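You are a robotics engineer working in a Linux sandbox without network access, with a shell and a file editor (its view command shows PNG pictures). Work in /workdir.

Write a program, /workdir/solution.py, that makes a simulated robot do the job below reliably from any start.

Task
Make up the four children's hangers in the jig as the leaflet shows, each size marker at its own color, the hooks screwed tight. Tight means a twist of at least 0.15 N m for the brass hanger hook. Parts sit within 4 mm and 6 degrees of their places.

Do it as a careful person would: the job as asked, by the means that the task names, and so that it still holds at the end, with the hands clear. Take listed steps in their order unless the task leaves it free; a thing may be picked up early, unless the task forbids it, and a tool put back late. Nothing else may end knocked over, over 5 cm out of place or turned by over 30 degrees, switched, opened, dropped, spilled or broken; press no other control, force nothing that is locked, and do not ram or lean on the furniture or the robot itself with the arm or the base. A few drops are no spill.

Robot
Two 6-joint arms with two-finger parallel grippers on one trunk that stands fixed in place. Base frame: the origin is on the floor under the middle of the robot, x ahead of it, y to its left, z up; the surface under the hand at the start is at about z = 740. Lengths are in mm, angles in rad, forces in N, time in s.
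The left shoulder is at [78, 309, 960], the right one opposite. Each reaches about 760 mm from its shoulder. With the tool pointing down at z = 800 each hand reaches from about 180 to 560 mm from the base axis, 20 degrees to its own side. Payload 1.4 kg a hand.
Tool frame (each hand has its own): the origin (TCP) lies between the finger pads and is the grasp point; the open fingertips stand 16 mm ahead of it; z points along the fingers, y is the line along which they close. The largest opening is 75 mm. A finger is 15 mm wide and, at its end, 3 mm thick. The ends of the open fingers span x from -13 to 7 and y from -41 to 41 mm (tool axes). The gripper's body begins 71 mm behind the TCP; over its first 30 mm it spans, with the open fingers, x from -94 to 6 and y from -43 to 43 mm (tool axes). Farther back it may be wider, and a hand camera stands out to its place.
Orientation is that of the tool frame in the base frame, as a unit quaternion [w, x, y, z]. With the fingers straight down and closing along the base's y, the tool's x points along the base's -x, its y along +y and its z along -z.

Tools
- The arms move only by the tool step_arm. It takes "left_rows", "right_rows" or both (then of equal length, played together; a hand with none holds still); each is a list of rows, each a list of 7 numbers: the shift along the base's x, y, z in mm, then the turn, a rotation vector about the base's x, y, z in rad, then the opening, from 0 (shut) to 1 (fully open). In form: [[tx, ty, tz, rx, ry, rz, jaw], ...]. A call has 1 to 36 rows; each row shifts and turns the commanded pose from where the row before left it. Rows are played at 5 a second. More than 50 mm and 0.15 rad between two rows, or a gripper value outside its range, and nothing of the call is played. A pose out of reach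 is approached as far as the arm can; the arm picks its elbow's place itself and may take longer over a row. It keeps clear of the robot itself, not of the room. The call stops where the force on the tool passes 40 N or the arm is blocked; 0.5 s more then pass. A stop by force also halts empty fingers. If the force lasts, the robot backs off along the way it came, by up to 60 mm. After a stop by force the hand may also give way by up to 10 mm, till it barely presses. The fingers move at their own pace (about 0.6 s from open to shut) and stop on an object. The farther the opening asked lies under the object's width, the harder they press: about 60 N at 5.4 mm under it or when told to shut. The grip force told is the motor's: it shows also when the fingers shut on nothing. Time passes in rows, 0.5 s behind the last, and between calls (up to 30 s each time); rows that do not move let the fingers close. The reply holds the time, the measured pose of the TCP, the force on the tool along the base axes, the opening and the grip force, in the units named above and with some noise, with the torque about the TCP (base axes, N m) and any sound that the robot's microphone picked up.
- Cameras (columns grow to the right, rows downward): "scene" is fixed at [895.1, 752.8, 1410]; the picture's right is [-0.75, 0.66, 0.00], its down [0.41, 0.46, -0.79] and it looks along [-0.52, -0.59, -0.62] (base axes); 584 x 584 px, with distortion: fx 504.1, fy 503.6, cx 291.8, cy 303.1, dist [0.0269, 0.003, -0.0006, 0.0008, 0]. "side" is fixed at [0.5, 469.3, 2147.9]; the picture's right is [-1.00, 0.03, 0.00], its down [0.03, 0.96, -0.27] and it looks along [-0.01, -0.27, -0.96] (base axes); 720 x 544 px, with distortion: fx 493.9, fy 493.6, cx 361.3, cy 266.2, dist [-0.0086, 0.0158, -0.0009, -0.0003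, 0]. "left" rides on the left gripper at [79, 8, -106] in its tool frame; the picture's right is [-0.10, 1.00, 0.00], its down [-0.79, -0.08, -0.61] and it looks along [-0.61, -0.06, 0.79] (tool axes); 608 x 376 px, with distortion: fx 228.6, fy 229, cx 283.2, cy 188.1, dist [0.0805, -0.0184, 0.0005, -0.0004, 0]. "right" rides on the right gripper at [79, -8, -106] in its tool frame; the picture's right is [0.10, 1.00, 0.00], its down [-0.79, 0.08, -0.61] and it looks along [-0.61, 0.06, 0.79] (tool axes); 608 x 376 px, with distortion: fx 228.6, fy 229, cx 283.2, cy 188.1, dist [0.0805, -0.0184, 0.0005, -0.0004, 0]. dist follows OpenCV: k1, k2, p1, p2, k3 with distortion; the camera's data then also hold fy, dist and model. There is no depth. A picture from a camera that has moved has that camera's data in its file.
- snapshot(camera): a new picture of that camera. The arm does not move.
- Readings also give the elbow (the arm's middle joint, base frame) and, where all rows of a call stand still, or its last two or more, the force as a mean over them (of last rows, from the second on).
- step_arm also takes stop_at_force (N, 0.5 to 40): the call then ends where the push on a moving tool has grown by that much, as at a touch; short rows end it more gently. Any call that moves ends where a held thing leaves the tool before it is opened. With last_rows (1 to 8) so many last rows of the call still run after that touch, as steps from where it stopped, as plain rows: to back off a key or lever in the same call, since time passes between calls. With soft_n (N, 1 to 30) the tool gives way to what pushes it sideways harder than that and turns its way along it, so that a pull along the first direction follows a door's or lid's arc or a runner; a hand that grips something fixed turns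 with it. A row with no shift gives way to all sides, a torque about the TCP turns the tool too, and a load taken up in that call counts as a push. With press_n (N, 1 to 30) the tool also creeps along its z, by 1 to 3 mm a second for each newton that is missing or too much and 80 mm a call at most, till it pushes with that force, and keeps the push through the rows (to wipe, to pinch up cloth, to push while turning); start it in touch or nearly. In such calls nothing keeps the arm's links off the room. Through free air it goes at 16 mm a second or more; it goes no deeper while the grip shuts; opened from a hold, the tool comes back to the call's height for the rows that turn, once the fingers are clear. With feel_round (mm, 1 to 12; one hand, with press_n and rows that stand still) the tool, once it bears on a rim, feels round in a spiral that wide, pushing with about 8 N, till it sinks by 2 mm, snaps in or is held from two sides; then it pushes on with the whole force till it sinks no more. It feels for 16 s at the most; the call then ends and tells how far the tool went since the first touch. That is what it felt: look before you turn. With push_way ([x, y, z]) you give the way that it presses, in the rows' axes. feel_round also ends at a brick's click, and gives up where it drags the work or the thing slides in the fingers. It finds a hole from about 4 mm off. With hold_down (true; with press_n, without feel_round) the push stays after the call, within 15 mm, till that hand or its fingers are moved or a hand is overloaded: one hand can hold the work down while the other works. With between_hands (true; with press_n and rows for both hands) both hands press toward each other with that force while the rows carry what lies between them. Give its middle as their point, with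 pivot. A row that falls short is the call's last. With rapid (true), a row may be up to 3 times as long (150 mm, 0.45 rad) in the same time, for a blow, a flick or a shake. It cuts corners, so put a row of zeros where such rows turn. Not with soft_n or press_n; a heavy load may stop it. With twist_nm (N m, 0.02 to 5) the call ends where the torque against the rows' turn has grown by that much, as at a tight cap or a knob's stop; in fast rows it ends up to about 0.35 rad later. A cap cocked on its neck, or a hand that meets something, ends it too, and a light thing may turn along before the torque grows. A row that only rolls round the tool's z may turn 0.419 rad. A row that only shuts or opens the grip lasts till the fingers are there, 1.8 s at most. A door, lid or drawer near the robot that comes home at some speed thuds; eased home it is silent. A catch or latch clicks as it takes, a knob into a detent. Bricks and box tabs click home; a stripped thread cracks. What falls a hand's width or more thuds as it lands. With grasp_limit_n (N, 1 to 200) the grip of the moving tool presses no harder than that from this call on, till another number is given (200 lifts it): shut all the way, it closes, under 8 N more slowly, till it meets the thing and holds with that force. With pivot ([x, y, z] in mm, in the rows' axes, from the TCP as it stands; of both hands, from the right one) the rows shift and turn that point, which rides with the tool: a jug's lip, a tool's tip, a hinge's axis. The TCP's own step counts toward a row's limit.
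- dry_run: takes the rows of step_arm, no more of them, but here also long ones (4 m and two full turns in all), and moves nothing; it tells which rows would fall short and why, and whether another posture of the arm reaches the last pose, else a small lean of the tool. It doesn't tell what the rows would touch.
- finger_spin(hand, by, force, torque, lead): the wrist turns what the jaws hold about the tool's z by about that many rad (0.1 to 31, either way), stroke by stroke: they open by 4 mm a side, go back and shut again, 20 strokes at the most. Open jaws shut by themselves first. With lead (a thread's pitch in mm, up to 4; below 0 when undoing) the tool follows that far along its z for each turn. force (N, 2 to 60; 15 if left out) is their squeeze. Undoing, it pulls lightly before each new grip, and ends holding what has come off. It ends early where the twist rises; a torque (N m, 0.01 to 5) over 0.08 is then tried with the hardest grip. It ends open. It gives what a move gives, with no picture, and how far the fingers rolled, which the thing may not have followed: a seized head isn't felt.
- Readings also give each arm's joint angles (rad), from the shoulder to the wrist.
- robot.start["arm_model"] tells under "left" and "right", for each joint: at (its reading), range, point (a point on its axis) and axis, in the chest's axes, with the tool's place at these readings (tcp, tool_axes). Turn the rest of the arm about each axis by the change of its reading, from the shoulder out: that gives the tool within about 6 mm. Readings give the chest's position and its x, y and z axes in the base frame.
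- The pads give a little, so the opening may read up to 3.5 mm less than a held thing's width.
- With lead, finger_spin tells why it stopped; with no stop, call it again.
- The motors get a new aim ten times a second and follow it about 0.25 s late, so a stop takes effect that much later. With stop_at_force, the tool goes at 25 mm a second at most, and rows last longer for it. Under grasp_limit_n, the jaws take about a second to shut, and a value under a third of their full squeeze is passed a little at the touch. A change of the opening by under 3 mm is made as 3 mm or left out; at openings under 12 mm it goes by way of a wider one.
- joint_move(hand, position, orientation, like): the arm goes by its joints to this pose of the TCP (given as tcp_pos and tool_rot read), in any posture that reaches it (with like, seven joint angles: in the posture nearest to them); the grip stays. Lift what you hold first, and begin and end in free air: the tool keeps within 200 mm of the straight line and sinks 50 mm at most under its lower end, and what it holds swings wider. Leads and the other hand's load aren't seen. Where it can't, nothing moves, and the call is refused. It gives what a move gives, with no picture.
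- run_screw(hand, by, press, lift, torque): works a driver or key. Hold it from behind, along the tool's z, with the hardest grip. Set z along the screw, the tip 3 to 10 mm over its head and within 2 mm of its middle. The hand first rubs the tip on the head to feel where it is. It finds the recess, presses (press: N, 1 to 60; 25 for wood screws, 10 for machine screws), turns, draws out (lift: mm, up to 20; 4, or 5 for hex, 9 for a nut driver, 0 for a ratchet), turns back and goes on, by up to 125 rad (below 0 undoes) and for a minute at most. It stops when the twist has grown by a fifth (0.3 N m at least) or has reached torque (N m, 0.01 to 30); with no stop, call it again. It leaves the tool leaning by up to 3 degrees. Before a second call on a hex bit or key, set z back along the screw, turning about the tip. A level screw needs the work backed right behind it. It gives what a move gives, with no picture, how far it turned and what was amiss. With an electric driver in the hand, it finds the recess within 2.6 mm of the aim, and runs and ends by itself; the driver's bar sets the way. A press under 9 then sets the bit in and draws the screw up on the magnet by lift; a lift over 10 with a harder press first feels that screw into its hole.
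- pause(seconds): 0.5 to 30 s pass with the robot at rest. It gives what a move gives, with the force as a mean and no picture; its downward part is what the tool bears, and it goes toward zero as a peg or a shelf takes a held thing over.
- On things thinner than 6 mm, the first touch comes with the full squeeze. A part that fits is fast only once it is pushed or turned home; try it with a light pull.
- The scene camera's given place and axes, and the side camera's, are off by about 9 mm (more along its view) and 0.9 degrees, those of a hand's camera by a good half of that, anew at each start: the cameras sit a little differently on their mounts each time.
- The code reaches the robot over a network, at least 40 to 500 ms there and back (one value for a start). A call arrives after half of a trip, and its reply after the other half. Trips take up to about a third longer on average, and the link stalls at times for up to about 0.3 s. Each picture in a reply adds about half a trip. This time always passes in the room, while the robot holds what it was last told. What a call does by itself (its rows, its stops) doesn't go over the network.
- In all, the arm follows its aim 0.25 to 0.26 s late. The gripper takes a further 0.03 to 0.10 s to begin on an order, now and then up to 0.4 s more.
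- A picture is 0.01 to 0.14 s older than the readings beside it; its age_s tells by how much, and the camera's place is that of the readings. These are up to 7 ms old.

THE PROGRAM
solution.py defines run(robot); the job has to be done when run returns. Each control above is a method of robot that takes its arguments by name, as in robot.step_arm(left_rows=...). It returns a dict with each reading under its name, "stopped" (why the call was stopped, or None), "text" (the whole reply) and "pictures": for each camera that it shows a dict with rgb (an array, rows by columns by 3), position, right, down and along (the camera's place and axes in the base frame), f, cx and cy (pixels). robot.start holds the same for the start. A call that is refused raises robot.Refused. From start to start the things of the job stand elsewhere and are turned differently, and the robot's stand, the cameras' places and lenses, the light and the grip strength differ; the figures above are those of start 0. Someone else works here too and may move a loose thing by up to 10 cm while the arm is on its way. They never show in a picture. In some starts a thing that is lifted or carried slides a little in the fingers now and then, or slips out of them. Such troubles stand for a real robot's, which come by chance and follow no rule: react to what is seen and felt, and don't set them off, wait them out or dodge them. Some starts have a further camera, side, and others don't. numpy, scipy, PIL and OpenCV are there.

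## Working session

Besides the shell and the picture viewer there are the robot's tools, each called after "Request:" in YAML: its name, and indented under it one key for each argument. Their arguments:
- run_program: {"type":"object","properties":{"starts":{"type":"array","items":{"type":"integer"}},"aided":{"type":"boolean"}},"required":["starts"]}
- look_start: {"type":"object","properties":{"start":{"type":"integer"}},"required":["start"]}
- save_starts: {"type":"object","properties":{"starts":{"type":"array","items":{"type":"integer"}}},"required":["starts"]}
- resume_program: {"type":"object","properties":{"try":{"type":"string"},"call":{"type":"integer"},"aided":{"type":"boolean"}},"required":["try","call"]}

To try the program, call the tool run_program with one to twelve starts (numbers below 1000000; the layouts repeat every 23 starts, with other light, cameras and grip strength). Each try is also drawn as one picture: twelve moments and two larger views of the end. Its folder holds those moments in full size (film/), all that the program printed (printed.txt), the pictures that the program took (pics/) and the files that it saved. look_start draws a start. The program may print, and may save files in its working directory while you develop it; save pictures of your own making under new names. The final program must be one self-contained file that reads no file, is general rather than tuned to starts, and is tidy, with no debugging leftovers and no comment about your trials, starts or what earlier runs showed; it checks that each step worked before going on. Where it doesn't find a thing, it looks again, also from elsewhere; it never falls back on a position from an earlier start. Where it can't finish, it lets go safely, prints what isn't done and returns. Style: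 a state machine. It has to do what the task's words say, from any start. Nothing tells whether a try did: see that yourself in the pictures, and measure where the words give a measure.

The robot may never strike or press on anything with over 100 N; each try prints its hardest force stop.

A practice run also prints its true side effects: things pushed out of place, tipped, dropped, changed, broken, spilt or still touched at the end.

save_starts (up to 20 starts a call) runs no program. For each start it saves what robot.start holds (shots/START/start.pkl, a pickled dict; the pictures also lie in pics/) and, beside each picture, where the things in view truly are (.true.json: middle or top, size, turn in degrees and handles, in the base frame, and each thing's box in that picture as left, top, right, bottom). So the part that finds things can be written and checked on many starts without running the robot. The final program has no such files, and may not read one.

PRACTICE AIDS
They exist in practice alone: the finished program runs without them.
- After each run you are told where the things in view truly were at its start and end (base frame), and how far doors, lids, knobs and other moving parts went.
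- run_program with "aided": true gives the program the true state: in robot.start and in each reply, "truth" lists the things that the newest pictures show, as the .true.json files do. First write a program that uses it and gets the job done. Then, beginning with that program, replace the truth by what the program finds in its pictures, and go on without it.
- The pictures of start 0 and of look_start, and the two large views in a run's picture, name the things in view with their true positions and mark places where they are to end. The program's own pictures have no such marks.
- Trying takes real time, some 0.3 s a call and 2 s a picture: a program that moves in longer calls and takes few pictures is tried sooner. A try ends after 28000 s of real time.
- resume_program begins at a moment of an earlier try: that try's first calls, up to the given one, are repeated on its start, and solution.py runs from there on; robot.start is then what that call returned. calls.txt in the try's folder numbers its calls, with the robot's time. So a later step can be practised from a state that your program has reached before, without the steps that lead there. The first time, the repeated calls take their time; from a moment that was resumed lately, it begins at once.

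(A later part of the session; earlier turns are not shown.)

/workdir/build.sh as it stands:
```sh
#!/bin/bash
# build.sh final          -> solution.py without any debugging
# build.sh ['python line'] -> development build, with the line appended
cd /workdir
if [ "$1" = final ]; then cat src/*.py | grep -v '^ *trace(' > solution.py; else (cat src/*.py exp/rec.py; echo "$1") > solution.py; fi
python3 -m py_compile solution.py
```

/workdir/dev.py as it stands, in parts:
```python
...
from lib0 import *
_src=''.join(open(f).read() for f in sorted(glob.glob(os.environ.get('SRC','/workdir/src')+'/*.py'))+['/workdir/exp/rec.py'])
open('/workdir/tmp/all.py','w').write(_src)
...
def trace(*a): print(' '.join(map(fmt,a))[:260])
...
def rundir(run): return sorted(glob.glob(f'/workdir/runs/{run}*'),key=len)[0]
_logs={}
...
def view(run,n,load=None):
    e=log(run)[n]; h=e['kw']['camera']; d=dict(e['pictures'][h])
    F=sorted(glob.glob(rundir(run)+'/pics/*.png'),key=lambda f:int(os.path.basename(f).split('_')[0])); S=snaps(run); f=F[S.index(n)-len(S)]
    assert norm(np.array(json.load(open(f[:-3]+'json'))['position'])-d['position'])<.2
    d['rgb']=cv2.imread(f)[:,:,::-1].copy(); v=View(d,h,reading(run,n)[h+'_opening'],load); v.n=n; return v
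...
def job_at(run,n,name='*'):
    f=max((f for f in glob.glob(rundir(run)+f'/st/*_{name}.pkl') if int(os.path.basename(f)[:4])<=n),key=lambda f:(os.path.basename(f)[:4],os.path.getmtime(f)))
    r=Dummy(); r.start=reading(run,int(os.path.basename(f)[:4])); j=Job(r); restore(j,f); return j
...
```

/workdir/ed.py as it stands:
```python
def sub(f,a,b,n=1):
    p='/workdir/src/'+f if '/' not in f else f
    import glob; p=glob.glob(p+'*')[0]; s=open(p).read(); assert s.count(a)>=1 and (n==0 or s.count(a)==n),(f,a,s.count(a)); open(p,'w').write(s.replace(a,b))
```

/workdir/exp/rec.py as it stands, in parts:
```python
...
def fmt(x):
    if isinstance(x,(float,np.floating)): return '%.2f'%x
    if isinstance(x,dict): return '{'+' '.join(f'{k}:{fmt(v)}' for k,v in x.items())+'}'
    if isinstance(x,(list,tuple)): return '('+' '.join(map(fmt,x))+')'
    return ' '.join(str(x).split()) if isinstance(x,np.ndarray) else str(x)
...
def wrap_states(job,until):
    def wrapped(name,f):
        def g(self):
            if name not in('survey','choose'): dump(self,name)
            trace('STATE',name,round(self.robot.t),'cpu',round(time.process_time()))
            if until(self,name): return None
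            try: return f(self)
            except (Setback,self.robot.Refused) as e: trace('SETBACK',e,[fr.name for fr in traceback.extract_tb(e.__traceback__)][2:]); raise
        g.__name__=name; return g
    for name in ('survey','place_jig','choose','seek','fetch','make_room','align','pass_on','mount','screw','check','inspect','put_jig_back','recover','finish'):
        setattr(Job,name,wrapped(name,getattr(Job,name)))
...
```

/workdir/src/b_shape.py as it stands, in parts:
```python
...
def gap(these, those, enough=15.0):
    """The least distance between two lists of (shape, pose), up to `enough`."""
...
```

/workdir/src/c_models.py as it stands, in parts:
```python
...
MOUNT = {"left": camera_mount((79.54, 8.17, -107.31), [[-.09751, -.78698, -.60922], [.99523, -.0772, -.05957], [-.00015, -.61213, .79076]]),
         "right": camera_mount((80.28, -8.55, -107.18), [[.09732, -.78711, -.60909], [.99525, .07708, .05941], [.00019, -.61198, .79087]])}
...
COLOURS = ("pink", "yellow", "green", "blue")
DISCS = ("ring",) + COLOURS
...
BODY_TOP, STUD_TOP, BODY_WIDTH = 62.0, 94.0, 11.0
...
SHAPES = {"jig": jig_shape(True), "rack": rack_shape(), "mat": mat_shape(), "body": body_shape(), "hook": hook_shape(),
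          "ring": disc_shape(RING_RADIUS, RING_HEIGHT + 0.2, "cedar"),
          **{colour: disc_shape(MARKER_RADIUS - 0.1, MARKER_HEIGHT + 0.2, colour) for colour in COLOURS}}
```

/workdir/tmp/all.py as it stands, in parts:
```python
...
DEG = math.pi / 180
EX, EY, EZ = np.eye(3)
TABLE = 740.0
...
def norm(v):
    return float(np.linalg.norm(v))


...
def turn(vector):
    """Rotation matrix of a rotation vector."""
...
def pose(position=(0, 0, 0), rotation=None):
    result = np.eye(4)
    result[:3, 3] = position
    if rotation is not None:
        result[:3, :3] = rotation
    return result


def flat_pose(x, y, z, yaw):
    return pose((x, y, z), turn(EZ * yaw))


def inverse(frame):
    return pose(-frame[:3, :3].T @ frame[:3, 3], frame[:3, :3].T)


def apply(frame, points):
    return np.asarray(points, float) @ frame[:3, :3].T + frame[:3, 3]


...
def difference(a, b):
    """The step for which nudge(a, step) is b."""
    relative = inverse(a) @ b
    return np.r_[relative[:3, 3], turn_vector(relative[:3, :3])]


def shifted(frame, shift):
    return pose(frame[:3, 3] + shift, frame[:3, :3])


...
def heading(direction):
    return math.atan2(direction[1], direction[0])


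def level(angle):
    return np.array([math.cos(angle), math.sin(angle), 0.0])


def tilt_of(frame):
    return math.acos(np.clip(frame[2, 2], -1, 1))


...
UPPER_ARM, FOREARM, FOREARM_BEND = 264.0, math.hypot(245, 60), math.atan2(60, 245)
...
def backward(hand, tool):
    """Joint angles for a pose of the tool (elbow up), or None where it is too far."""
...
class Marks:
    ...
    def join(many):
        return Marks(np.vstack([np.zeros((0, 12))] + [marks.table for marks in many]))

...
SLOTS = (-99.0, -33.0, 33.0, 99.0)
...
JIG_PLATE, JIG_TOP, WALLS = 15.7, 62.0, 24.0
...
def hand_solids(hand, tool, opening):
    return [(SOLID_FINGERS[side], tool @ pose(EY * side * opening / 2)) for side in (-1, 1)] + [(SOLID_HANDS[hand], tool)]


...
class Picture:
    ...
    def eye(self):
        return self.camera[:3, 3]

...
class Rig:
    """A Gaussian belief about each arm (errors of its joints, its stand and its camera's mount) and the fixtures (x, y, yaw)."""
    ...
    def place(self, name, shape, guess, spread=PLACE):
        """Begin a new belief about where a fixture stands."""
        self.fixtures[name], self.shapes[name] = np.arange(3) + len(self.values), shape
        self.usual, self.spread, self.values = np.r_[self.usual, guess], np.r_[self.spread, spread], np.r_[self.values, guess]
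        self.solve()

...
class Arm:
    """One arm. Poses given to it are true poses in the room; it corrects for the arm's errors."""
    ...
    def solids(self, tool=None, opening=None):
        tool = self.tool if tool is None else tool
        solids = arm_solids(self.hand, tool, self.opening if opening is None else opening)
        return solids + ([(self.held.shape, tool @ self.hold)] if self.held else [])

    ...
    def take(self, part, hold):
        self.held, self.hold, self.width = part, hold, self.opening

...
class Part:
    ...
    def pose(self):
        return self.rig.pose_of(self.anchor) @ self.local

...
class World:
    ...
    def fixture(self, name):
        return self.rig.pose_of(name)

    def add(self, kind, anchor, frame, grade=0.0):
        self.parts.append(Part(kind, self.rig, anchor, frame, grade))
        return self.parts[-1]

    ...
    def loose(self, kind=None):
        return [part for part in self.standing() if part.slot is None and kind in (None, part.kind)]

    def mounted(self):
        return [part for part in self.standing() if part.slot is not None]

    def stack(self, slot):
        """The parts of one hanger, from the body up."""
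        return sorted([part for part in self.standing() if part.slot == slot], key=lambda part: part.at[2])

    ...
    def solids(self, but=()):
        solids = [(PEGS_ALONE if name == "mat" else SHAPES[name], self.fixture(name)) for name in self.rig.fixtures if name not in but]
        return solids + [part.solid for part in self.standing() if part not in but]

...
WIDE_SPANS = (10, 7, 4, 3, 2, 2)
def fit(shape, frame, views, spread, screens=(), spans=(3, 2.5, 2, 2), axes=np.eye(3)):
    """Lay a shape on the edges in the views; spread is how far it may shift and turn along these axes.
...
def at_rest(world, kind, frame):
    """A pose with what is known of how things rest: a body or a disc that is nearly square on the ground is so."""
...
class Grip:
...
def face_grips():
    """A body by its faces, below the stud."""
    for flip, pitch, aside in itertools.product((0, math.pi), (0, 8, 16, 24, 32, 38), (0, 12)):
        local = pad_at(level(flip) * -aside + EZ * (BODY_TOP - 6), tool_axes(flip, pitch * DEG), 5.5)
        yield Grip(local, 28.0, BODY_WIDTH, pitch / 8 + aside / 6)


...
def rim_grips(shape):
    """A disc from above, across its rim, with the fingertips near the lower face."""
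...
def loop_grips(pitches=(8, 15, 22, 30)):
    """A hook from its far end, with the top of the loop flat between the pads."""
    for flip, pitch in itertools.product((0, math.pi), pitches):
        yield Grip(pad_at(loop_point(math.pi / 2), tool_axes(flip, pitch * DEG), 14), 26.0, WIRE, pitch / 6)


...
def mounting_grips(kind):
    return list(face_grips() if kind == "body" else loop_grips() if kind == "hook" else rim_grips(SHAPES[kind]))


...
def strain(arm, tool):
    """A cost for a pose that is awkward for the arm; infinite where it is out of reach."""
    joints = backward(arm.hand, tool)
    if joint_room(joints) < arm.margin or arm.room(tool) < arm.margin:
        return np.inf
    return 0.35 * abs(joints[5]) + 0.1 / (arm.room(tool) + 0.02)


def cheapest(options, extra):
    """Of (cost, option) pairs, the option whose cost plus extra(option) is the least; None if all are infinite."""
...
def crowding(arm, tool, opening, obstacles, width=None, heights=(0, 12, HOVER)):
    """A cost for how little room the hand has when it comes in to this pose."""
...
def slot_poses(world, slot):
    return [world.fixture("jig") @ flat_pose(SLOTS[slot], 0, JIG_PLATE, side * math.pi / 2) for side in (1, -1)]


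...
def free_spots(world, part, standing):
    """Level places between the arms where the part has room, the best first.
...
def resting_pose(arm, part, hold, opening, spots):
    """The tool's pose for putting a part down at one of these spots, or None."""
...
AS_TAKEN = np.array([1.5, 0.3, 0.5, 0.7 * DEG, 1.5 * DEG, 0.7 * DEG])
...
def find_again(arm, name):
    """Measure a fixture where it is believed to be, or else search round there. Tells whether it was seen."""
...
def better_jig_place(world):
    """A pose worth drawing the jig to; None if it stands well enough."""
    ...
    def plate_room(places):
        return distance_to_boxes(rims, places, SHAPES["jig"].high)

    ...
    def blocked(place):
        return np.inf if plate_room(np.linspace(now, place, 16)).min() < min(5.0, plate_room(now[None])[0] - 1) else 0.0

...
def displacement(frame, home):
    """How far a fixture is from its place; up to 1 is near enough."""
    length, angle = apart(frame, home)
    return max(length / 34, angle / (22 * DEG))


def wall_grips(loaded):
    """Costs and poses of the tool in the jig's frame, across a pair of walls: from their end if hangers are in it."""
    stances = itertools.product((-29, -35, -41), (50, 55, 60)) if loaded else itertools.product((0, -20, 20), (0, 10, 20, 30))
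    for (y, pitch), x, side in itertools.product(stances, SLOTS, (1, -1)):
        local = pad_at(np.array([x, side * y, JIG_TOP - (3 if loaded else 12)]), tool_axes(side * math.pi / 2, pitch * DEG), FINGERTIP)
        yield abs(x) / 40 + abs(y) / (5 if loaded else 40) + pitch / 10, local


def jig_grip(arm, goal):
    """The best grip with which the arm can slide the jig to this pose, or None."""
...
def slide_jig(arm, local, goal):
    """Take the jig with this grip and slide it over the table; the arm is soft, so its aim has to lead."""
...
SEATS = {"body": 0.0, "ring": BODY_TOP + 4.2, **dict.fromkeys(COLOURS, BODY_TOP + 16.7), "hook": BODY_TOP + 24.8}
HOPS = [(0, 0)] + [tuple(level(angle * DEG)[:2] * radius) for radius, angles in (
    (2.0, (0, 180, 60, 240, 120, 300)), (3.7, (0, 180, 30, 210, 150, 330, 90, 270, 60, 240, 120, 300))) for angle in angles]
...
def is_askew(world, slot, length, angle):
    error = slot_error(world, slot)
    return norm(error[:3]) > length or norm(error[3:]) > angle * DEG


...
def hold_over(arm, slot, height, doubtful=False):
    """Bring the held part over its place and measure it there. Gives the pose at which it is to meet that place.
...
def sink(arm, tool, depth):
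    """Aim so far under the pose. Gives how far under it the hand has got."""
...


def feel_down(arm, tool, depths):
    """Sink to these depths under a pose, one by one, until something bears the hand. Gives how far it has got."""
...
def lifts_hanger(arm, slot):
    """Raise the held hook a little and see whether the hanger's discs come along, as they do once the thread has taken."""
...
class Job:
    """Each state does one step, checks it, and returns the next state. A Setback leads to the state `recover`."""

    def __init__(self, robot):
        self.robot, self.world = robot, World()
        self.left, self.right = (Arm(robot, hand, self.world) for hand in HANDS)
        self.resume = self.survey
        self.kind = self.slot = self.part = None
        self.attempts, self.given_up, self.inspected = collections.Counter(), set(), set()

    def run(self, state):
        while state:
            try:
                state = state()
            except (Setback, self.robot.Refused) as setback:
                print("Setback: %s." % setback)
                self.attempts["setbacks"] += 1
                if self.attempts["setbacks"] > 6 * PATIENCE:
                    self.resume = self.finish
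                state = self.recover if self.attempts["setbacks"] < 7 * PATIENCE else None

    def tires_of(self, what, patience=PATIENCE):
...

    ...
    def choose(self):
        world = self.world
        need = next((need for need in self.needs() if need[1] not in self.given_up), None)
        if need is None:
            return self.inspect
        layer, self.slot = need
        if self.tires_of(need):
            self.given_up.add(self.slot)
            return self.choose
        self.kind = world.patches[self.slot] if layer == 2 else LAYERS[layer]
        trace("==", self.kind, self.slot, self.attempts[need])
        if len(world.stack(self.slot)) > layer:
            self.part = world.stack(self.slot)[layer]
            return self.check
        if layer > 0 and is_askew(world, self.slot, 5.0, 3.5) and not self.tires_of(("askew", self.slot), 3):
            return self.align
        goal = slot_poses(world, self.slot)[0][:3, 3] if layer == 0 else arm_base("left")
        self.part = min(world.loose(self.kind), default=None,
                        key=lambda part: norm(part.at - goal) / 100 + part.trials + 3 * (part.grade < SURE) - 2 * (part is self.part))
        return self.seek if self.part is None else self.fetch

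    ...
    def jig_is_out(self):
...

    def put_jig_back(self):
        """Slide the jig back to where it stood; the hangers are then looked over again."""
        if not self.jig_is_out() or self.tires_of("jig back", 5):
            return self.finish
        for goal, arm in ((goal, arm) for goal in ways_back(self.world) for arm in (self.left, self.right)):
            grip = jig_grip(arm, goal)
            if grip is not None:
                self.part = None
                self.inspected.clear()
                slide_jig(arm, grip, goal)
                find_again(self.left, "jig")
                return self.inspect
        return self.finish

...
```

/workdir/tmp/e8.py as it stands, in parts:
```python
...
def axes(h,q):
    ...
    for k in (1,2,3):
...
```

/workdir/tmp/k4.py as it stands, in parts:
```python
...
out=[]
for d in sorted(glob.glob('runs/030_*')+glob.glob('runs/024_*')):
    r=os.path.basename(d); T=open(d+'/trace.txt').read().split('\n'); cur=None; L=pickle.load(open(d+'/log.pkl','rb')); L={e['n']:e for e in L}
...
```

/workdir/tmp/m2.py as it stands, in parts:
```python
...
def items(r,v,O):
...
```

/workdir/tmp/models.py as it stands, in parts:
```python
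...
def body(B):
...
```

```bash
cd /workdir && grep -n "def learn" -A42 src/e_rig.py | cut -d- -f2- | cut -c1-190; grep -n "def learn" -A8 src/g_world.py | cut -d- -f2- | cut -c1-190; grep -n "def refresh" -A8 src/e_rig.py | cut -d- -f2- | cut -c1-190; grep -n "def backward" -A26 src/a_geom.py | cut -d- -f2- | cut -c1-170
```

```text
186:    def learn(self, view, names, screens=lambda rig, values: []):
        """Align the view with these fixtures and keep what it shows. view.seen tells how well each agreed."""
        starts = [] if view.number not in self.lessons else [np.r_[self.values, view.give]]
        self.lessons.pop(view.number, None)
        self.solve()
        mean, random, results = np.r_[self.values, np.zeros(6)], np.random.default_rng(view.number), []
        self.set_view(view, self.values)
        view.mask_gripper(4, "fingers" not in names)
        for doubt in (1.3, 1.3, 2.0, 3.0):
            prior = np.pad(self.sureness / doubt ** 2, (0, 6))
            prior[-6:, -6:] = np.diag((2 * doubt * self.GIVE) ** -2.0)
            state = starts.pop() if starts else self.search(view, random.permutation(names), screens, mean, np.linalg.inv(prior), random)
            results.append(self.align(view, names, screens, state, prior))
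            if min(results[-1][1].values(), default=1) > 0.52:
                break
        _, view.seen, rows, sides = max(results, key=lambda result: result[0])
        play = rows[:, -6:] * self.GIVE
        whiten = np.linalg.inv(np.linalg.cholesky(np.eye(len(rows)) + play @ play.T))
        if len(rows):
            self.lessons[view.number] = whiten @ rows[:, :-6], whiten @ sides
            self.solve()
        view.give = self.GIVE * (play.T @ whiten.T @ whiten @ (sides - rows[:, :-6] @ self.values))
        self.give[view.hand] = view.give
        self.set_view(view, self.values)
        view.mask_gripper(3)
102:    def learn(self, view):
        self.rig.learn(view, list(self.rig.fixtures), self.screens)

    def ground(self, points, rim=0.0):
        """The height of the table, or of a fixture's plate, under points; plates count as wider by `rim`."""
        heights = np.full(np.shape(points)[:-1], TABLE)
        for name in self.rig.fixtures:
            over = (np.abs(apply(inverse(self.fixture(name)), points)[..., :2]) < SHAPES[name].high[:2] + rim).all(-1)
            heights = np.where(over, TABLE + (JIG_PLATE if name == "jig" else PLATE), heights)
107:    def refresh(self, views):
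        for view in views:
            self.set_view(view, self.values)

    def targets(self, view, values, names, screens):
        """For each name: its marks in this view, and their twist against the camera per value."""
        arm, mount = self.set_view(view, values)
        result = {}
        for name in names:
155:def backward(hand, tool):
    """Joint angles for a pose of the tool (elbow up), or None where it is too far."""
    side = SIDE[hand]
    wx, wy, wz = apply(tool, WRIST_IN_TOOL) - arm_base(hand)
    swing = math.atan2(wy, wx)
    out, across = level(swing), level(swing + math.pi / 2)
    fingers = tool[:3, 2]
    pitch = math.atan2(-fingers[2], fingers @ out)
    far = math.hypot(wx, wy) - JOINT_POINTS[1, 0] - WRIST_LINK * math.cos(pitch)
    high = wz + WRIST_LINK * math.sin(pitch)
    span = math.hypot(far, high)
    if not 60 < span < UPPER_ARM + FOREARM - 0.5:
        return None
    shoulder = math.atan2(far, high) - math.acos((UPPER_ARM ** 2 + span ** 2 - FOREARM ** 2) / (2 * UPPER_ARM * span))
    elbow = math.pi / 2 + FOREARM_BEND - math.acos((UPPER_ARM ** 2 + FOREARM ** 2 - span ** 2) / (2 * UPPER_ARM * FOREARM))
    up = out * math.sin(pitch) + EZ * math.cos(pitch)
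    sideways = math.asin(max(-1.0, min(1.0, fingers @ across)))
    beside = across * math.cos(sideways) - (out * math.cos(pitch) - EZ * math.sin(pitch)) * math.sin(sideways)
    roll = math.atan2(tool[:3, 1] @ up, tool[:3, 1] @ beside)
    return JOINT_HOME + [-side * swing, shoulder, elbow, pitch - shoulder - elbow, side * sideways, -side * roll]


def joint_room(joints):
    """How far the joint nearest to its end is from it; below zero where there is no posture."""
    return -1.0 if joints is None else float(min((joints - JOINT_LOW).min(), (JOINT_HIGH - joints).min()))
```

```bash
cd /workdir && cat > tmp/p1.py <<'E'
from ed import sub
sub('a_','''def backward(hand, tool):
    """Joint angles for a pose of the tool (elbow up), or None where it is too far."""''','''def backward(hand, tool, reached=False):
    """Joint angles for a pose of the tool (elbow up); None where it is too far, unless the arm has reached it."""''')
sub('a_','''    span = math.hypot(far, high)
    if not 60 < span < UPPER_ARM + FOREARM - 0.5:
''','''    span = min(math.hypot(far, high), UPPER_ARM + FOREARM - 0.01)
    if not (reached or 60 < span < UPPER_ARM + FOREARM - 0.5):
''')
sub('e_','''        self.joints = backward(hand, self.told @ inverse(MOUNT[hand]))
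        self.tool = self.told @ inverse(MOUNT[hand])
''','''        self.tool = self.told @ inverse(MOUNT[hand])
        self.joints = backward(hand, self.tool, reached=True)
''')
# mounting grips stay nearly upright
sub('i_','''def rim_grips(shape):''','''def rim_grips(shape, pitches=(0, 10, 20, 28, 35)):''')
sub('i_','''np.arange(0, 360, 15) * DEG, (0, 10, 20, 28, 35), (0, 2))''','''np.arange(0, 360, 15) * DEG, pitches, (0, 2))''')
sub('i_','''def loop_grips(pitches=(8, 15, 22, 30)):''','''def loop_grips(pitches):''')
sub('i_','''def mounting_grips(kind):
    return list(face_grips() if kind == "body" else loop_grips() if kind == "hook" else rim_grips(SHAPES[kind]))''','''def mounting_grips(kind):
    """Discs and hooks are held steeply: a leaning hand skids when it presses on the stud, and drags the hanger along."""
    return list(face_grips() if kind == "body" else loop_grips((8, 15)) if kind == "hook" else rim_grips(SHAPES[kind], (0, 10, 20)))''')
# the load
sub('j_','''SLID = np.array(''','''SHIFTED = np.array([2.5, 1.0, 1.5, 2 * DEG, 1.5 * DEG, 4 * DEG])
SLID = np.array(''')
sub('j_','''    fits = [fit(shape, frame, [view], AS_TAKEN, (), (4, 3, 2, 2), axes), fit(shape, frame, [view], SLID, (), WIDE_SPANS, axes)]
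''','''    guesses = (AS_TAKEN, WIDE_SPANS[2:]), (SHIFTED, WIDE_SPANS[1:]), (SLID, WIDE_SPANS)
    fits = [fit(shape, frame, [view], spread, (), spans, axes) for spread, spans in guesses]
''')
sub('j_','''for f, q in fits[:2]], len(fits))''','''for f, q in fits[:3]], len(fits))''')
sub('j_','''        """A change that shows little, as one along the camera's sight does, has to fit the better."""
        depths = [np.linalg.norm(apply(at, shape.core) - view.eye, axis=1) for at in (frame, result[0])]
        return (result[1] or 0) + 0.1 * (result is fits[0]) - 0.045 * min(6.0, np.abs(depths[1] - depths[0]).mean())
''','''        """A change that shows little, as a shift along the camera's sight or a nod does, has to fit the better."""
        depths = [np.linalg.norm(apply(at, shape.core) - view.eye, axis=1) for at in (frame, result[0])]
        nod = abs(difference(frame, result[0])[3:] @ axes[:, 1]) / DEG
        return (result[1] or 0) + 0.08 * (result is fits[0]) - 0.045 * min(6.0, np.abs(depths[1] - depths[0]).mean() + nod / 4)
''')
# threading
sub('l_','''def feel_down(arm, tool, depths):
    """Sink to these depths under a pose, one by one, until something bears the hand. Gives how far it has got."""
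    idle = arm.force[2]
''','''def feel_down(arm, tool, depths):
    """Sink to these depths under a pose, one by one, until something bears the held part.

    Gives how far it has got, and how far it has skidded aside beyond the play of the hanger."""
    idle, start = arm.force[2], apply(arm.tool, arm.hold[:3, 3])
''')
sub('l_','''            break
    return reached
''','''            break
    return reached, max(0.0, norm((apply(arm.tool, arm.hold[:3, 3]) - start)[:2]) - 2.0)
''')
sub('l_','''    """Feel for the stud with the disc's hole, and slide the disc down it. A disc that sticks half way has gone beside it."""
    kind = arm.held.kind
    for again, hops in enumerate((HOPS[:7], HOPS)):
        tool = hold_over(arm, slot, 32.0, again)
''','''    """Feel for the stud with the disc's hole, and slide the disc down it.

    The hanger is measured anew when the disc has stuck half way, which is beside the stud, or may have dragged it along."""
    kind = arm.held.kind
    home = STUD_TOP + SHAPES[kind].high[2] - SEATS[kind]
    for again, hops in enumerate((HOPS[:7], HOPS)):
        tool, dragged = hold_over(arm, slot, 32.0, again), 0.0
''')
sub('l_','''            depth = feel_down(arm, tool, (4.0, 7.0, 11.0, 16.0, STUD_TOP + SHAPES[kind].high[2] - SEATS[kind] - 0.5))
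            trace("  hop", np.array(hop), depth, arm.tool[:2, 3] - tool[:2, 3], arm.force)
            if depth > 17.0:
''','''            depth, skid = feel_down(arm, tool, (4.0, 7.0, 11.0, 16.0, home - 0.5))
            dragged += skid
            trace("  hop", np.array(hop), depth, arm.tool[:2, 3] - tool[:2, 3], arm.force, "skid", skid)
            if depth > home - 6.0:
''')
sub('l_','''            if depth > 7.0:
                break''','''            if depth > 7.0 or dragged > DRAG:
                break''')
sub('l_','''TWIST = 0.27
''','''DRAG = 2.5
TWIST = 0.27
''')
sub('l_','''        tool = hold_over(arm, slot, 14.0, again)
''','''        tool, dragged = hold_over(arm, slot, 14.0, again), 0.0
''')
sub('l_','''            depth = feel_down(arm, tool, (5.0, 7.5, 10.0))
            trace("  hop", np.array(hop), depth, apply(arm.tool, arm.hold[:3, 3]) - tip, arm.force)
            if lifts_hanger(arm, slot):
''','''            depth, skid = feel_down(arm, tool, (5.0, 7.5, 10.0))
            dragged += skid
            trace("  hop", np.array(hop), depth, apply(arm.tool, arm.hold[:3, 3]) - tip, arm.force, "skid", skid)
            if lifts_hanger(arm, slot) and (depth < 5.0 or lifts_hanger(arm, slot)):
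''')
sub('l_','''heading(body[:3, :3].T @ part.pose[:3, 0])))
        sink(arm, tool, -12.0)''','''heading(body[:3, :3].T @ part.pose[:3, 0])))
            if dragged > DRAG:
                break
        sink(arm, tool, -12.0)''')
# finding discs on a hanger or on their rim
sub('h_','''random.uniform(12, 70, count)''','''random.uniform(12, 85, count)''')
sub('h_','''tilts = (22,) if self.kind == "ring" else''','''tilts = (22, 90) if self.kind == "ring" else''')
sub('h_','''tilts = (0,) if self.kind in DISCS else (0, math.pi / 2, -math.pi / 2)''','''tilts = (0, math.pi / 2, -math.pi / 2)[:1 if self.kind in COLOURS else 2 if self.kind == "ring" else 3]''')
E
PYTHONPATH=. python3 tmp/p1.py; grep -n "STUD_TOP =\|BODY_TOP\|JIG_TOP =\|JIG_PLATE =\|WALLS" src/c_models.py | head; python3 -c "
from dev import *
for k in ('ring','blue'): print(STUD_TOP + SHAPES[k].high[2] - SEATS[k], SHAPES[k].high)
"; grep -h "  hop" runs/030_start27/trace.txt | cut -c1-80 | sed -n 1,16p
```

```text
30:JIG_PLATE, JIG_TOP, WALLS = 15.7, 62.0, 24.0
31:BODY_TOP, STUD_TOP, BODY_WIDTH = 62.0, 94.0, 11.0
32.39999999999999 [18.  18.   4.6]
23.39999999999999 [10.4 10.4  8.1]
 316   hop [0 0] 30.05 [-0.3 -0.1] [ 0.5 -0.4 0.3]
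 378   hop [0 0] 29.96 [0.3 0. ] [ 0.7 -1.2 0.3]
 437   hop [0 0] 1.05 [-2.2 0.2] [ 3. -0.9 7.2]
 448   hop [2. 0.] 30.20 [-1.3 1.1] [0.1 0. 0.6]
 503   hop [0 0] 3.50 [-1.5 -0.1] [ 3.8 -1.1 7.4]
 510   hop [2. 0.] 3.47 [-2.7 1.1] [-0.7 -0.1 5.5]
 518   hop [-2. 0.] 3.23 [ 1. -1.2] [ 4.8 -0.7 7.5]
 526   hop [1. 1.7] 3.37 [-2.8 -1.4] [ 3.2 -0.6 8.1]
 534   hop [-1. -1.7] 3.45 [2. 2.9] [-1.8 0.3 4.1]
 540   hop [-1. 1.7] 3.48 [ 0.3 -2.4] [3.6 0.1 6.5]
 551   hop [ 1. -1.7] 30.19 [-1.3 2.1] [-2. -0.2 0.4]
 588   hop [0 0] 22.29 [-0.3 0.9] [-0.4 1.1 1.3]
 623   hop [0 0] 22.78 [-0.1 1.1] [-0.5 -0.5 0.8]
 652   hop [0 0] 0.54 [ 2.3 -1.3] [-2.9 0.7 6.7]
 662   hop [2. 0.] 21.01 [-3.2 0.9] [-0.9 0.5 0.4]
 721   hop [0 0] 21.59 [-0.4 0.3] [-1.5 -0.4 1.3]
```

```bash
cd /workdir && cat > tmp/p2.py <<'E'
from ed import sub
sub('m_','''            except (Setback, self.robot.Refused) as setback:
''','''            except Exception as setback:
''')
sub('m_','''A Setback leads to the state `recover`."""''','''A step that fails or is refused leads to `recover`."""''')
sub('m_','''        if layer > 0 and is_askew(world, self.slot, 5.0, 3.5) and not self.tires_of(("askew", self.slot), 3):
''','''        clear = gap([part.solid for part in world.loose(self.kind)], [part.solid for part in world.stack(self.slot)], 5.0) >= 5
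        if layer > 0 and clear and is_askew(world, self.slot, 5.0, 3.5) and not self.tires_of(("askew", self.slot), 3):
''')
sub('m_','''self.tires_of("jig back", 5)''','''self.tires_of("jig back", 8)''')
sub('m_','''                self.inspected.clear()
                slide_jig(arm, grip, goal)
''','''                self.inspected.clear()
                find_again(arm, "jig")
                slide_jig(arm, grip, goal)
''')
sub('/workdir/exp/rec.py','''            except (Setback,self.robot.Refused) as e: trace('SETBACK',e,[fr.name for fr in traceback.extract_tb(e.__traceback__)][2:]); raise
''','''            except (Setback,self.robot.Refused) as e: trace('SETBACK',e,[fr.name for fr in traceback.extract_tb(e.__traceback__)][2:]); raise
            except Exception: trace('CRASH',traceback.format_exc()); print('CRASH'); raise
''')
E
PYTHONPATH=. python3 tmp/p2.py; grep -n "^def gap" -A16 src/b_shape.py | cut -d- -f2- | cut -c1-150
cat > tmp/k6.py <<'E'
from dev import *
import dev
dev.trace=lambda *a:None
def simulate(run,shift,rng):
    j=job_at(run,9999,'place_jig') if False else None
    f=sorted(glob.glob(rundir(run)+'/st/*_place_jig.pkl'))[0]; j=job_at(run,int(os.path.basename(f)[:4]),'place_jig'); w=j.world
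    def put(fr): w.rig.place("jig", SHAPES["jig"], (fr[0, 3], fr[1, 3], heading(fr[:3, 0])), Rig.PLACE / 2)
    f0=w.fixture('jig'); others=w.solids(['jig'])
    for _ in range(200*bool(shift)):
        fr=shifted(f0,level(rng.uniform(0,7))*rng.uniform(40,100))
        if gap([(SHAPES['jig'],fr)],others,6.)>5 and fr[0,3]>w.edge+110: put(fr); break
    home=w.fixture('jig'); goal=better_jig_place(w)
    if goal is None: return 'stays'
    ok=jig_grip(j.left,goal) is not None
    put(goal); w.jig_home=home
    for k in range(4):
        base=slot_poses(w,k)[0]
        for kind in ('body','ring',w.patches[k],'hook'):
            p=(w.loose(kind) or [w.add(kind,'mat',np.eye(4))])[0]; p.put(base@pose(EZ*SEATS[kind]),'jig'); p.slot=k; p.done=True
    out=[]
    def slide(arm,local,g): out.append('%s %.1f'%(arm.hand[0],displacement(g,home))); put(g)
    dev.slide_jig=slide; dev.find_again=lambda *a:None
    while j.put_jig_back()!=j.finish: pass
    return (home[:2,3].round(),round(heading(home[:3,0])/DEG),goal[:2,3],round(heading(goal[:3,0])/DEG),'grip' if ok else 'NOGRIP',out,'FAIL' if j.jig_is_out() else 'ok')
part=int(os.environ['PART'])
for d in sorted(glob.glob('runs/030_*'))[part::2]:
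    run=os.path.basename(d); rng=np.random.default_rng(int(run[9:]))
    for s in range(int(os.environ.get('N',3))):
        t=time.time(); r=simulate(run,s,rng); print(run[9:],s,fmt(r),'%ds'%(time.time()-t),flush=True)
    dev._logs.clear()
E
export OMP_NUM_THREADS=1; (PART=0 timeout 550 python3 -c "exec(open('tmp/k6.py').read())" > tmp/k6_0.txt 2>&1 &  sleep 3; PART=1 timeout 550 python3 -c "exec(open('tmp/k6.py').read())" > tmp/k6_1.txt 2>&1; wait); cat tmp/k6_?.txt | cut -c1-130
```

```text
186:def gap(these, those, enough=15.0):
    """The least distance between two lists of (shape, pose), up to `enough`."""
    for a, at in these:
        middle = apply(at, a.middle)
        for b, bt in those:
            if norm(apply(bt, b.middle) - middle) < a.radius + b.radius + enough:
                relative = inverse(bt) @ at
                enough = b.distance(apply(relative, a.points), enough)
                enough = a.distance(apply(inverse(relative), b.points), enough)
    return enough


def lowest(solids):
    return min((shape.points @ frame[2, :3]).min() + frame[2, 3] for shape, frame in solids)
24 0 ([481. 204.] -12 [408. 184.] -87 grip (r 0.0) ok) 1s
24 1 ([437. 150.] -12 [400. 192.] -80 grip (r 0.0) ok) 0s
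24 2 ([430. 150.] -12 [400. 192.] -80 grip (r 0.0) ok) 0s
27 0 ([550. 103.] 4 [440. 176.] 71 grip (l 0.0) ok) 0s
27 1 ([589. 148.] 4 [440. 176.] 71 grip (l 0.0) ok) 0s
27 2 ([635. 124.] 4 [440. 176.] 71 grip (l 0.0) ok) 0s
29 0 ([508. 221.] -90 [432. 224.] -90 grip (l 0.0) ok) 0s
29 1 ([574. 245.] -90 [432. 232.] -90 grip (l 0.0) ok) 0s
29 2 ([603. 240.] -90 [432. 232.] -90 grip (l 0.0) ok) 0s
32 0 ([445. 138.] 13 [392. 168.] 58 grip (l 0.0) ok) 0s
32 1 ([477. 205.] 13 [424. 160.] 73 grip (l 0.0) ok) 0s
32 2 ([393. 166.] 13 [424. 168.] 73 grip (l 0.0) ok) 0s
34 0 ([511. 204.] 179 [416. 120.] -113 grip (l 2.1 l 0.8) ok) 1s
34 1 ([603. 207.] 179 [416. 120.] -113 grip (l 2.3 l 1.7 r 0.6) ok) 11s
34 2 ([426. 183.] 179 [424. 128.] -113 grip (l 1.1 l 0.2) ok) 0s
39 0 ([456. 171.] -5 [432. 160.] 70 grip (l 0.0) ok) 0s
39 1 ([489. 218.] -5 [432. 160.] 70 grip (l 0.4) ok) 0s
39 2 ([482. 217.] -5 [432. 160.] 70 grip (l 0.4) ok) 0s
26 0 ([470. 209.] -92 [440. 232.] -92 grip (l 0.0) ok) 0s
26 1 stays 0s
26 2 ([543. 246.] -92 [456. 272.] -92 grip (l 0.0) ok) 0s
28 0 ([410. 148.] 148 [368. 168.] 111 grip (l 0.0) ok) 0s
28 1 ([499. 118.] 148 [392. 152.] -137 grip (r 0.0) ok) 0s
28 2 ([435. 114.] 148 [368. 168.] 111 grip (l 0.0) ok) 0s
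31 0 ([416. 217.] 11 [328. 216.] 86 grip () FAIL) 3s
31 1 ([460. 218.] 11 [376. 232.] 3 grip (l 0.0) ok) 0s
31 2 ([416. 148.] 11 [336. 224.] 86 grip () FAIL) 3s
33 0 ([414. 248.] 161 [400. 232.] -124 grip (l 1.4 r 0.0) ok) 4s
33 1 ([469. 252.] 161 [392. 224.] 123 grip (l 0.4) ok) 0s
33 2 ([380. 197.] 161 [424. 240.] 101 grip (r 0.0) ok) 0s
36 0 ([411. 216.] 12 [432. 264.] 72 grip (l 0.4) ok) 0s
36 1 ([430. 277.] 12 [424. 272.] 72 grip (l 0.0) ok) 0s
36 2 ([475. 214.] 12 [432. 264.] 72 grip (l 0.4) ok) 0s
41 0 stays 0s
41 1 ([508. 256.] 96 [440. 264.] 96 grip (l 0.0) ok) 0s
41 2 stays 0s
```

```bash
cd /workdir && cat > tmp/p3.py <<'E'
from ed import sub
sub('k_','''    def blocked(place):
        return np.inf if plate_room(np.linspace(now, place, 16)).min() < min(5.0, plate_room(now[None])[0] - 1) else 0.0
''','''    def hindrance(place):
        """The way there has to be free, and a hand should be able to start the jig on its way back."""
        way = np.linspace(place, now, 16)
        if plate_room(way).min() < min(5.0, plate_room(now[None])[0] - 1):
            return np.inf
        frames = [flat_pose(x - 10, y, TABLE, yaw) for x, y, yaw in way[[0, 6]]]
        grips = itertools.product(world.arms.values(), wall_grips(True))
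        return 0.0 if any(all(strain(arm, at @ local) < np.inf for at in frames) for arm, (_, local) in grips) else 15.0
''')
sub('k_','cheapest(options, blocked)','cheapest(options, hindrance)')
E
PYTHONPATH=. python3 tmp/p3.py; export OMP_NUM_THREADS=1 N=6; (PART=0 timeout 550 python3 -c "exec(open('tmp/k6.py').read())" > tmp/k6_0.txt 2>&1 &  sleep 3; PART=1 timeout 550 python3 -c "exec(open('tmp/k6.py').read())" > tmp/k6_1.txt 2>&1; wait); cat tmp/k6_?.txt | wc -l;  cat tmp/k6_?.txt | grep "^31\|FAIL\|NOGRIP\|[0-9][0-9]s" | cut -c1-130
```

```text
72
34 1 ([603. 207.] 179 [416. 120.] -113 grip (l 2.3 l 1.7 r 0.6) ok) 12s
34 3 ([604. 193.] 179 [424. 128.] -113 grip (l 2.0 l 1.4 r 0.3) ok) 14s
31 0 ([416. 217.] 11 [376. 232.] 3 grip (l 0.0) ok) 0s
31 1 ([460. 218.] 11 [376. 232.] 3 grip (l 0.0) ok) 0s
31 2 ([416. 148.] 11 [352. 224.] 78 grip () FAIL) 4s
31 3 ([417. 174.] 11 [352. 224.] 78 grip () FAIL) 5s
31 4 ([463. 234.] 11 [376. 232.] 3 grip (l 0.0) ok) 0s
31 5 ([465. 248.] 11 [376. 232.] 3 grip (l 0.0) ok) 0s
```

```bash
cd /workdir && cat > tmp/k7.py <<'E'
from dev import *
j=job_at('030_start31',9999,'put_jig_back'); w=j.world; start=w.fixture('jig'); hangers=[p.solid for p in w.mounted()]
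R=collections.defaultdict(list)
for c,l in wall_grips(True):
    lean=min(gap(hand_solids('left', start @ l @ pose(rotation=turn(EY * a * DEG)), WALLS),hangers,9.) for a in(-5,5))
    R[(round(abs(l[1,3])),round(180-tilt_of(l)/DEG))].append((round(lean),crowding(j.left,flat_pose(450,250,TABLE,math.pi/2)@l,42.,[])<np.inf))
for k,v in R.items(): print(k,[a for a,b in v],sum(b for a,b in v))
E
python3 -c "exec(open('tmp/k7.py').read())"
```

```text
(29, 50) [-7, -8, -7, -8, -7, -8, -7, -8] 4
(29, 55) [0, -1, 0, -1, 0, -1, 0, -1] 4
(29, 60) [3, 3, 4, 3, 3, 3, 3, 3] 1
(35, 50) [-3, -3, -3, -3, -3, -3, -3, -3] 4
(35, 55) [4, 3, 4, 3, 4, 3, 4, 3] 4
(35, 60) [7, 7, 7, 7, 7, 7, 6, 6] 3
(41, 50) [1, 0, 1, 0, 1, 0, 1, 0] 4
(41, 55) [7, 7, 7, 7, 7, 7, 6, 6] 4
(41, 60) [7, 7, 7, 7, 7, 7, 6, 6] 4
```

```bash
cd /workdir && cat > tmp/p4.py <<'E'
from ed import sub
sub('k_','''    stances = itertools.product((-29, -35, -41), (50, 55, 60)) if loaded else itertools.product((0, -20, 20), (0, 10, 20, 30))
''','''    from_above, from_the_end = itertools.product((0, -20, 20), (0, 10, 20, 30)), ((-29, 60), (-35, 55), (-35, 60), (-41, 55), (-41, 60))
''')
sub('k_','itertools.product(stances, SLOTS, (1, -1))','itertools.product(from_the_end if loaded else from_above, SLOTS, (1, -1))')
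E
PYTHONPATH=. python3 tmp/p4.py; export OMP_NUM_THREADS=1 N=6; (PART=0 timeout 550 python3 -c "exec(open('tmp/k6.py').read())" > tmp/k6_0.txt 2>&1 &  sleep 3; PART=1 timeout 550 python3 -c "exec(open('tmp/k6.py').read())" > tmp/k6_1.txt 2>&1; wait); cat tmp/k6_?.txt | wc -l;  cat tmp/k6_?.txt | grep "^31\|^.. 0\|FAIL\|NOGRIP\|[0-9][0-9]s" | cut -c1-130
```

```text
72
24 0 ([481. 204.] -12 [408. 184.] -87 grip (r 0.0) ok) 0s
27 0 ([550. 103.] 4 [440. 176.] 71 grip (l 0.0) ok) 0s
29 0 ([508. 221.] -90 [432. 224.] -90 grip (l 0.0) ok) 0s
32 0 ([445. 138.] 13 [392. 168.] 58 grip (l 0.0) ok) 0s
34 0 ([511. 204.] 179 [416. 120.] -113 grip (l 2.1 l 0.8) ok) 1s
34 3 ([604. 193.] 179 [424. 128.] -113 grip (l 2.0 l 1.4 r 0.3) ok) 10s
39 0 ([456. 171.] -5 [432. 160.] 70 grip (l 0.0) ok) 0s
26 0 ([470. 209.] -92 [440. 232.] -92 grip (l 0.0) ok) 0s
28 0 ([410. 148.] 148 [368. 168.] 111 grip (l 0.0) ok) 0s
31 0 ([416. 217.] 11 [376. 232.] 3 grip (l 0.0) ok) 0s
31 1 ([460. 218.] 11 [376. 232.] 3 grip (l 0.0) ok) 0s
31 2 ([416. 148.] 11 [376. 232.] 3 grip (l 0.0) ok) 0s
31 3 ([417. 174.] 11 [376. 232.] 3 grip (l 0.0) ok) 0s
31 4 ([463. 234.] 11 [376. 232.] 3 grip (l 0.0) ok) 0s
31 5 ([465. 248.] 11 [376. 232.] 3 grip (l 0.0) ok) 0s
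33 0 ([414. 248.] 161 [400. 232.] -124 grip (l 1.4 r 0.0) ok) 3s
36 0 ([411. 216.] 12 [432. 264.] 72 grip (l 0.4) ok) 0s
41 0 stays 0s
```

```bash
cd /workdir && cat > tmp/k8.py <<'E'
from dev import *
import dev
dev.trace=lambda *a:None
def simulate(run):
    f=sorted(glob.glob(rundir(run)+'/st/*_place_jig.pkl'))[0]; j=job_at(run,int(os.path.basename(f)[:4]),'place_jig'); w=j.world
    goal=better_jig_place(w)
    if goal is not None: w.rig.place("jig", SHAPES["jig"], (goal[0, 3], goal[1, 3], heading(goal[:3, 0])), Rig.PLACE / 2)
    out=[]
    def pick(arm,part,grip): arm.opening=grip.width; arm.take(part,grip.hold); out.append(arm.hand[0]+'%d'%round(180-tilt_of(part.pose@grip.local)/DEG))
    def set_down(arm,firm):
        part=arm.held; tool=resting_pose(arm, part, arm.hold, arm.opening + 14, free_spots(w, part, abs(arm.hold[2, 2]) > 0.7))
        arm.held=None; out.append('c' if tool is not None else 'BACK')
        if tool is not None: part.put(at_rest(w,part.kind,tool@arm.hold),'mat')
    def mount(self):
        p=self.part; self.left.held=self.right.held=None; p.put(slot_poses(w,self.slot)[0]@pose(EZ*SEATS[p.kind]),'jig'); p.slot=self.slot; p.done=True; out.append(p.kind[0].upper()+' '); return self.choose
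    def sweep(arm,part,options): out.append('SWEEP'); part.put(shifted(part.pose,-EX*60)); return True
    dev.pick=pick; dev.set_down=set_down; dev.take_stock=dev.look_round=dev.hand_over=lambda *a:None; Job.mount=mount; Arm.make_way=lambda *a:None; dev.sweep_along=sweep
    s=j.choose
    while s!=j.inspect and s!=j.seek:
        try: s=s()
        except Setback as e: out.append(str(e)); break
    return ''.join(out)
part=int(os.environ['PART'])
for d in sorted(glob.glob('runs/030_*')+glob.glob('runs/024_*'))[part::2]:
    run=os.path.basename(d); t=time.time(); print(run[9:],simulate(run),'%ds'%(time.time()-t),flush=True); dev._logs.clear()
E
export OMP_NUM_THREADS=1; (PART=0 timeout 550 python3 -c "exec(open('tmp/k8.py').read())" > tmp/k6_0.txt 2>&1 &  sleep 3; PART=1 timeout 550 python3 -c "exec(open('tmp/k8.py').read())" > tmp/k6_1.txt 2>&1; wait); cat tmp/k6_?.txt | sed 's/\(l[0-9]*B \)\{4\}//' | cut -c1-170
```

```text
1 r25cl0R r0cl0R r18cl0R r27cl0R r0cl0B r0cl0G r17cl0Y r0cl0P r38cr18H r6H r0cr18H SWEEPSWEEPr36cr5H  45s
20 r21cl0R r14cl0R r16cl0R r18cl0R l20P l0Y r0cl0G l20B r42cr1H r5H r28cr4H r5H  28s
24 r25cl0R r0cl0R r18cl0R r27cl0R r0cl0B r0cl0G r18cl0Y r0cl0P r37cr17H r5H r13H SWEEPSWEEPr36cr5H  46s
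27 l0R r19cl0R r0cl0R r0cl0R r0cl0B r0cl0P r0cl0G r0cl0Y r42cr11H r36cr18H r25H r24H  36s
29 l23cl0R r30cl0R r15cl0R r0cl0R l20B r0cl0G l20Y r0cl0P l45cr5H r15H SWEEPr36cr5H r20H  33s
32 l0R l0R r0cl0R r0cl0R r0cl0B r0cl0G r0cl0P l0Y r8cl8H r10H r36cr26H r14H  26s
34 l0R r0cl0R r0cl0R r0cl0R r29cl0B r0cl0P r0cl0G r0cl0Y r15cl8H r22H r20H r6H  28s
39 r0cl0R r0cl0R r20cl0R r20cl0R r0cl0P r0cl0B r0cl0Y r0cl0G r19H r0cr5H r0cr1H r8cl8H  40s
12 l25cl0R l0R l0R l20R r8cr0cl0P l0Y r10cl0G l0B l8H r15cl8H l26cr5H r28cr3H  22s
25 l0R r3cl0R r16cl0R r0cl0R l20B r0cl0G r0cl0Y r0cl0P r18H r15cr6H r0cl8H r5H  31s
26 r16cl0R r0cl0R r21cl0R r18cl0R l20B r0cl0G r0cl0P l0Y r30H r13H r28cr3H r15H  32s
28 r13cl0R r26cl0R r16cl0R r27cl0R r0cl0P l0Y r0cl0G r0cl0B r9H r15H r1cl8H r5H  36s
31 l0R l0R l0R r0cl0R l0B r37cl0G l14cr10cl0Y l20P r20H r6H r42cr5H r15H  20s
33 l16cl0R l0R r15cl0R r26cl0R r0cl0P l0Y r0cl0G l20B l28cr5H r5H r14H r42cr25H  25s
36 l0R l0R r27cl0R r16cl0R l10B l20G l0Y l20P l29cr9H r15cl8H r17H r5H  12s
41 l0R l0R l0R r10cl0R l0P l5cl0Y l0B r36cr10cl0G l8H l15H r8cl8H r0cl8H  16s
```

```bash
cd /workdir && ./build.sh "UNTIL=lambda job,name: job.attempts['setbacks']>12 or job.robot.t>6000" && cp -r src tmp/src_031 && python3 -m pyflakes solution.py 2>/dev/null | head; df -h /workdir | tail -1
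```

```text
/dev/vda        252G  5.7G   76G   7% /
```

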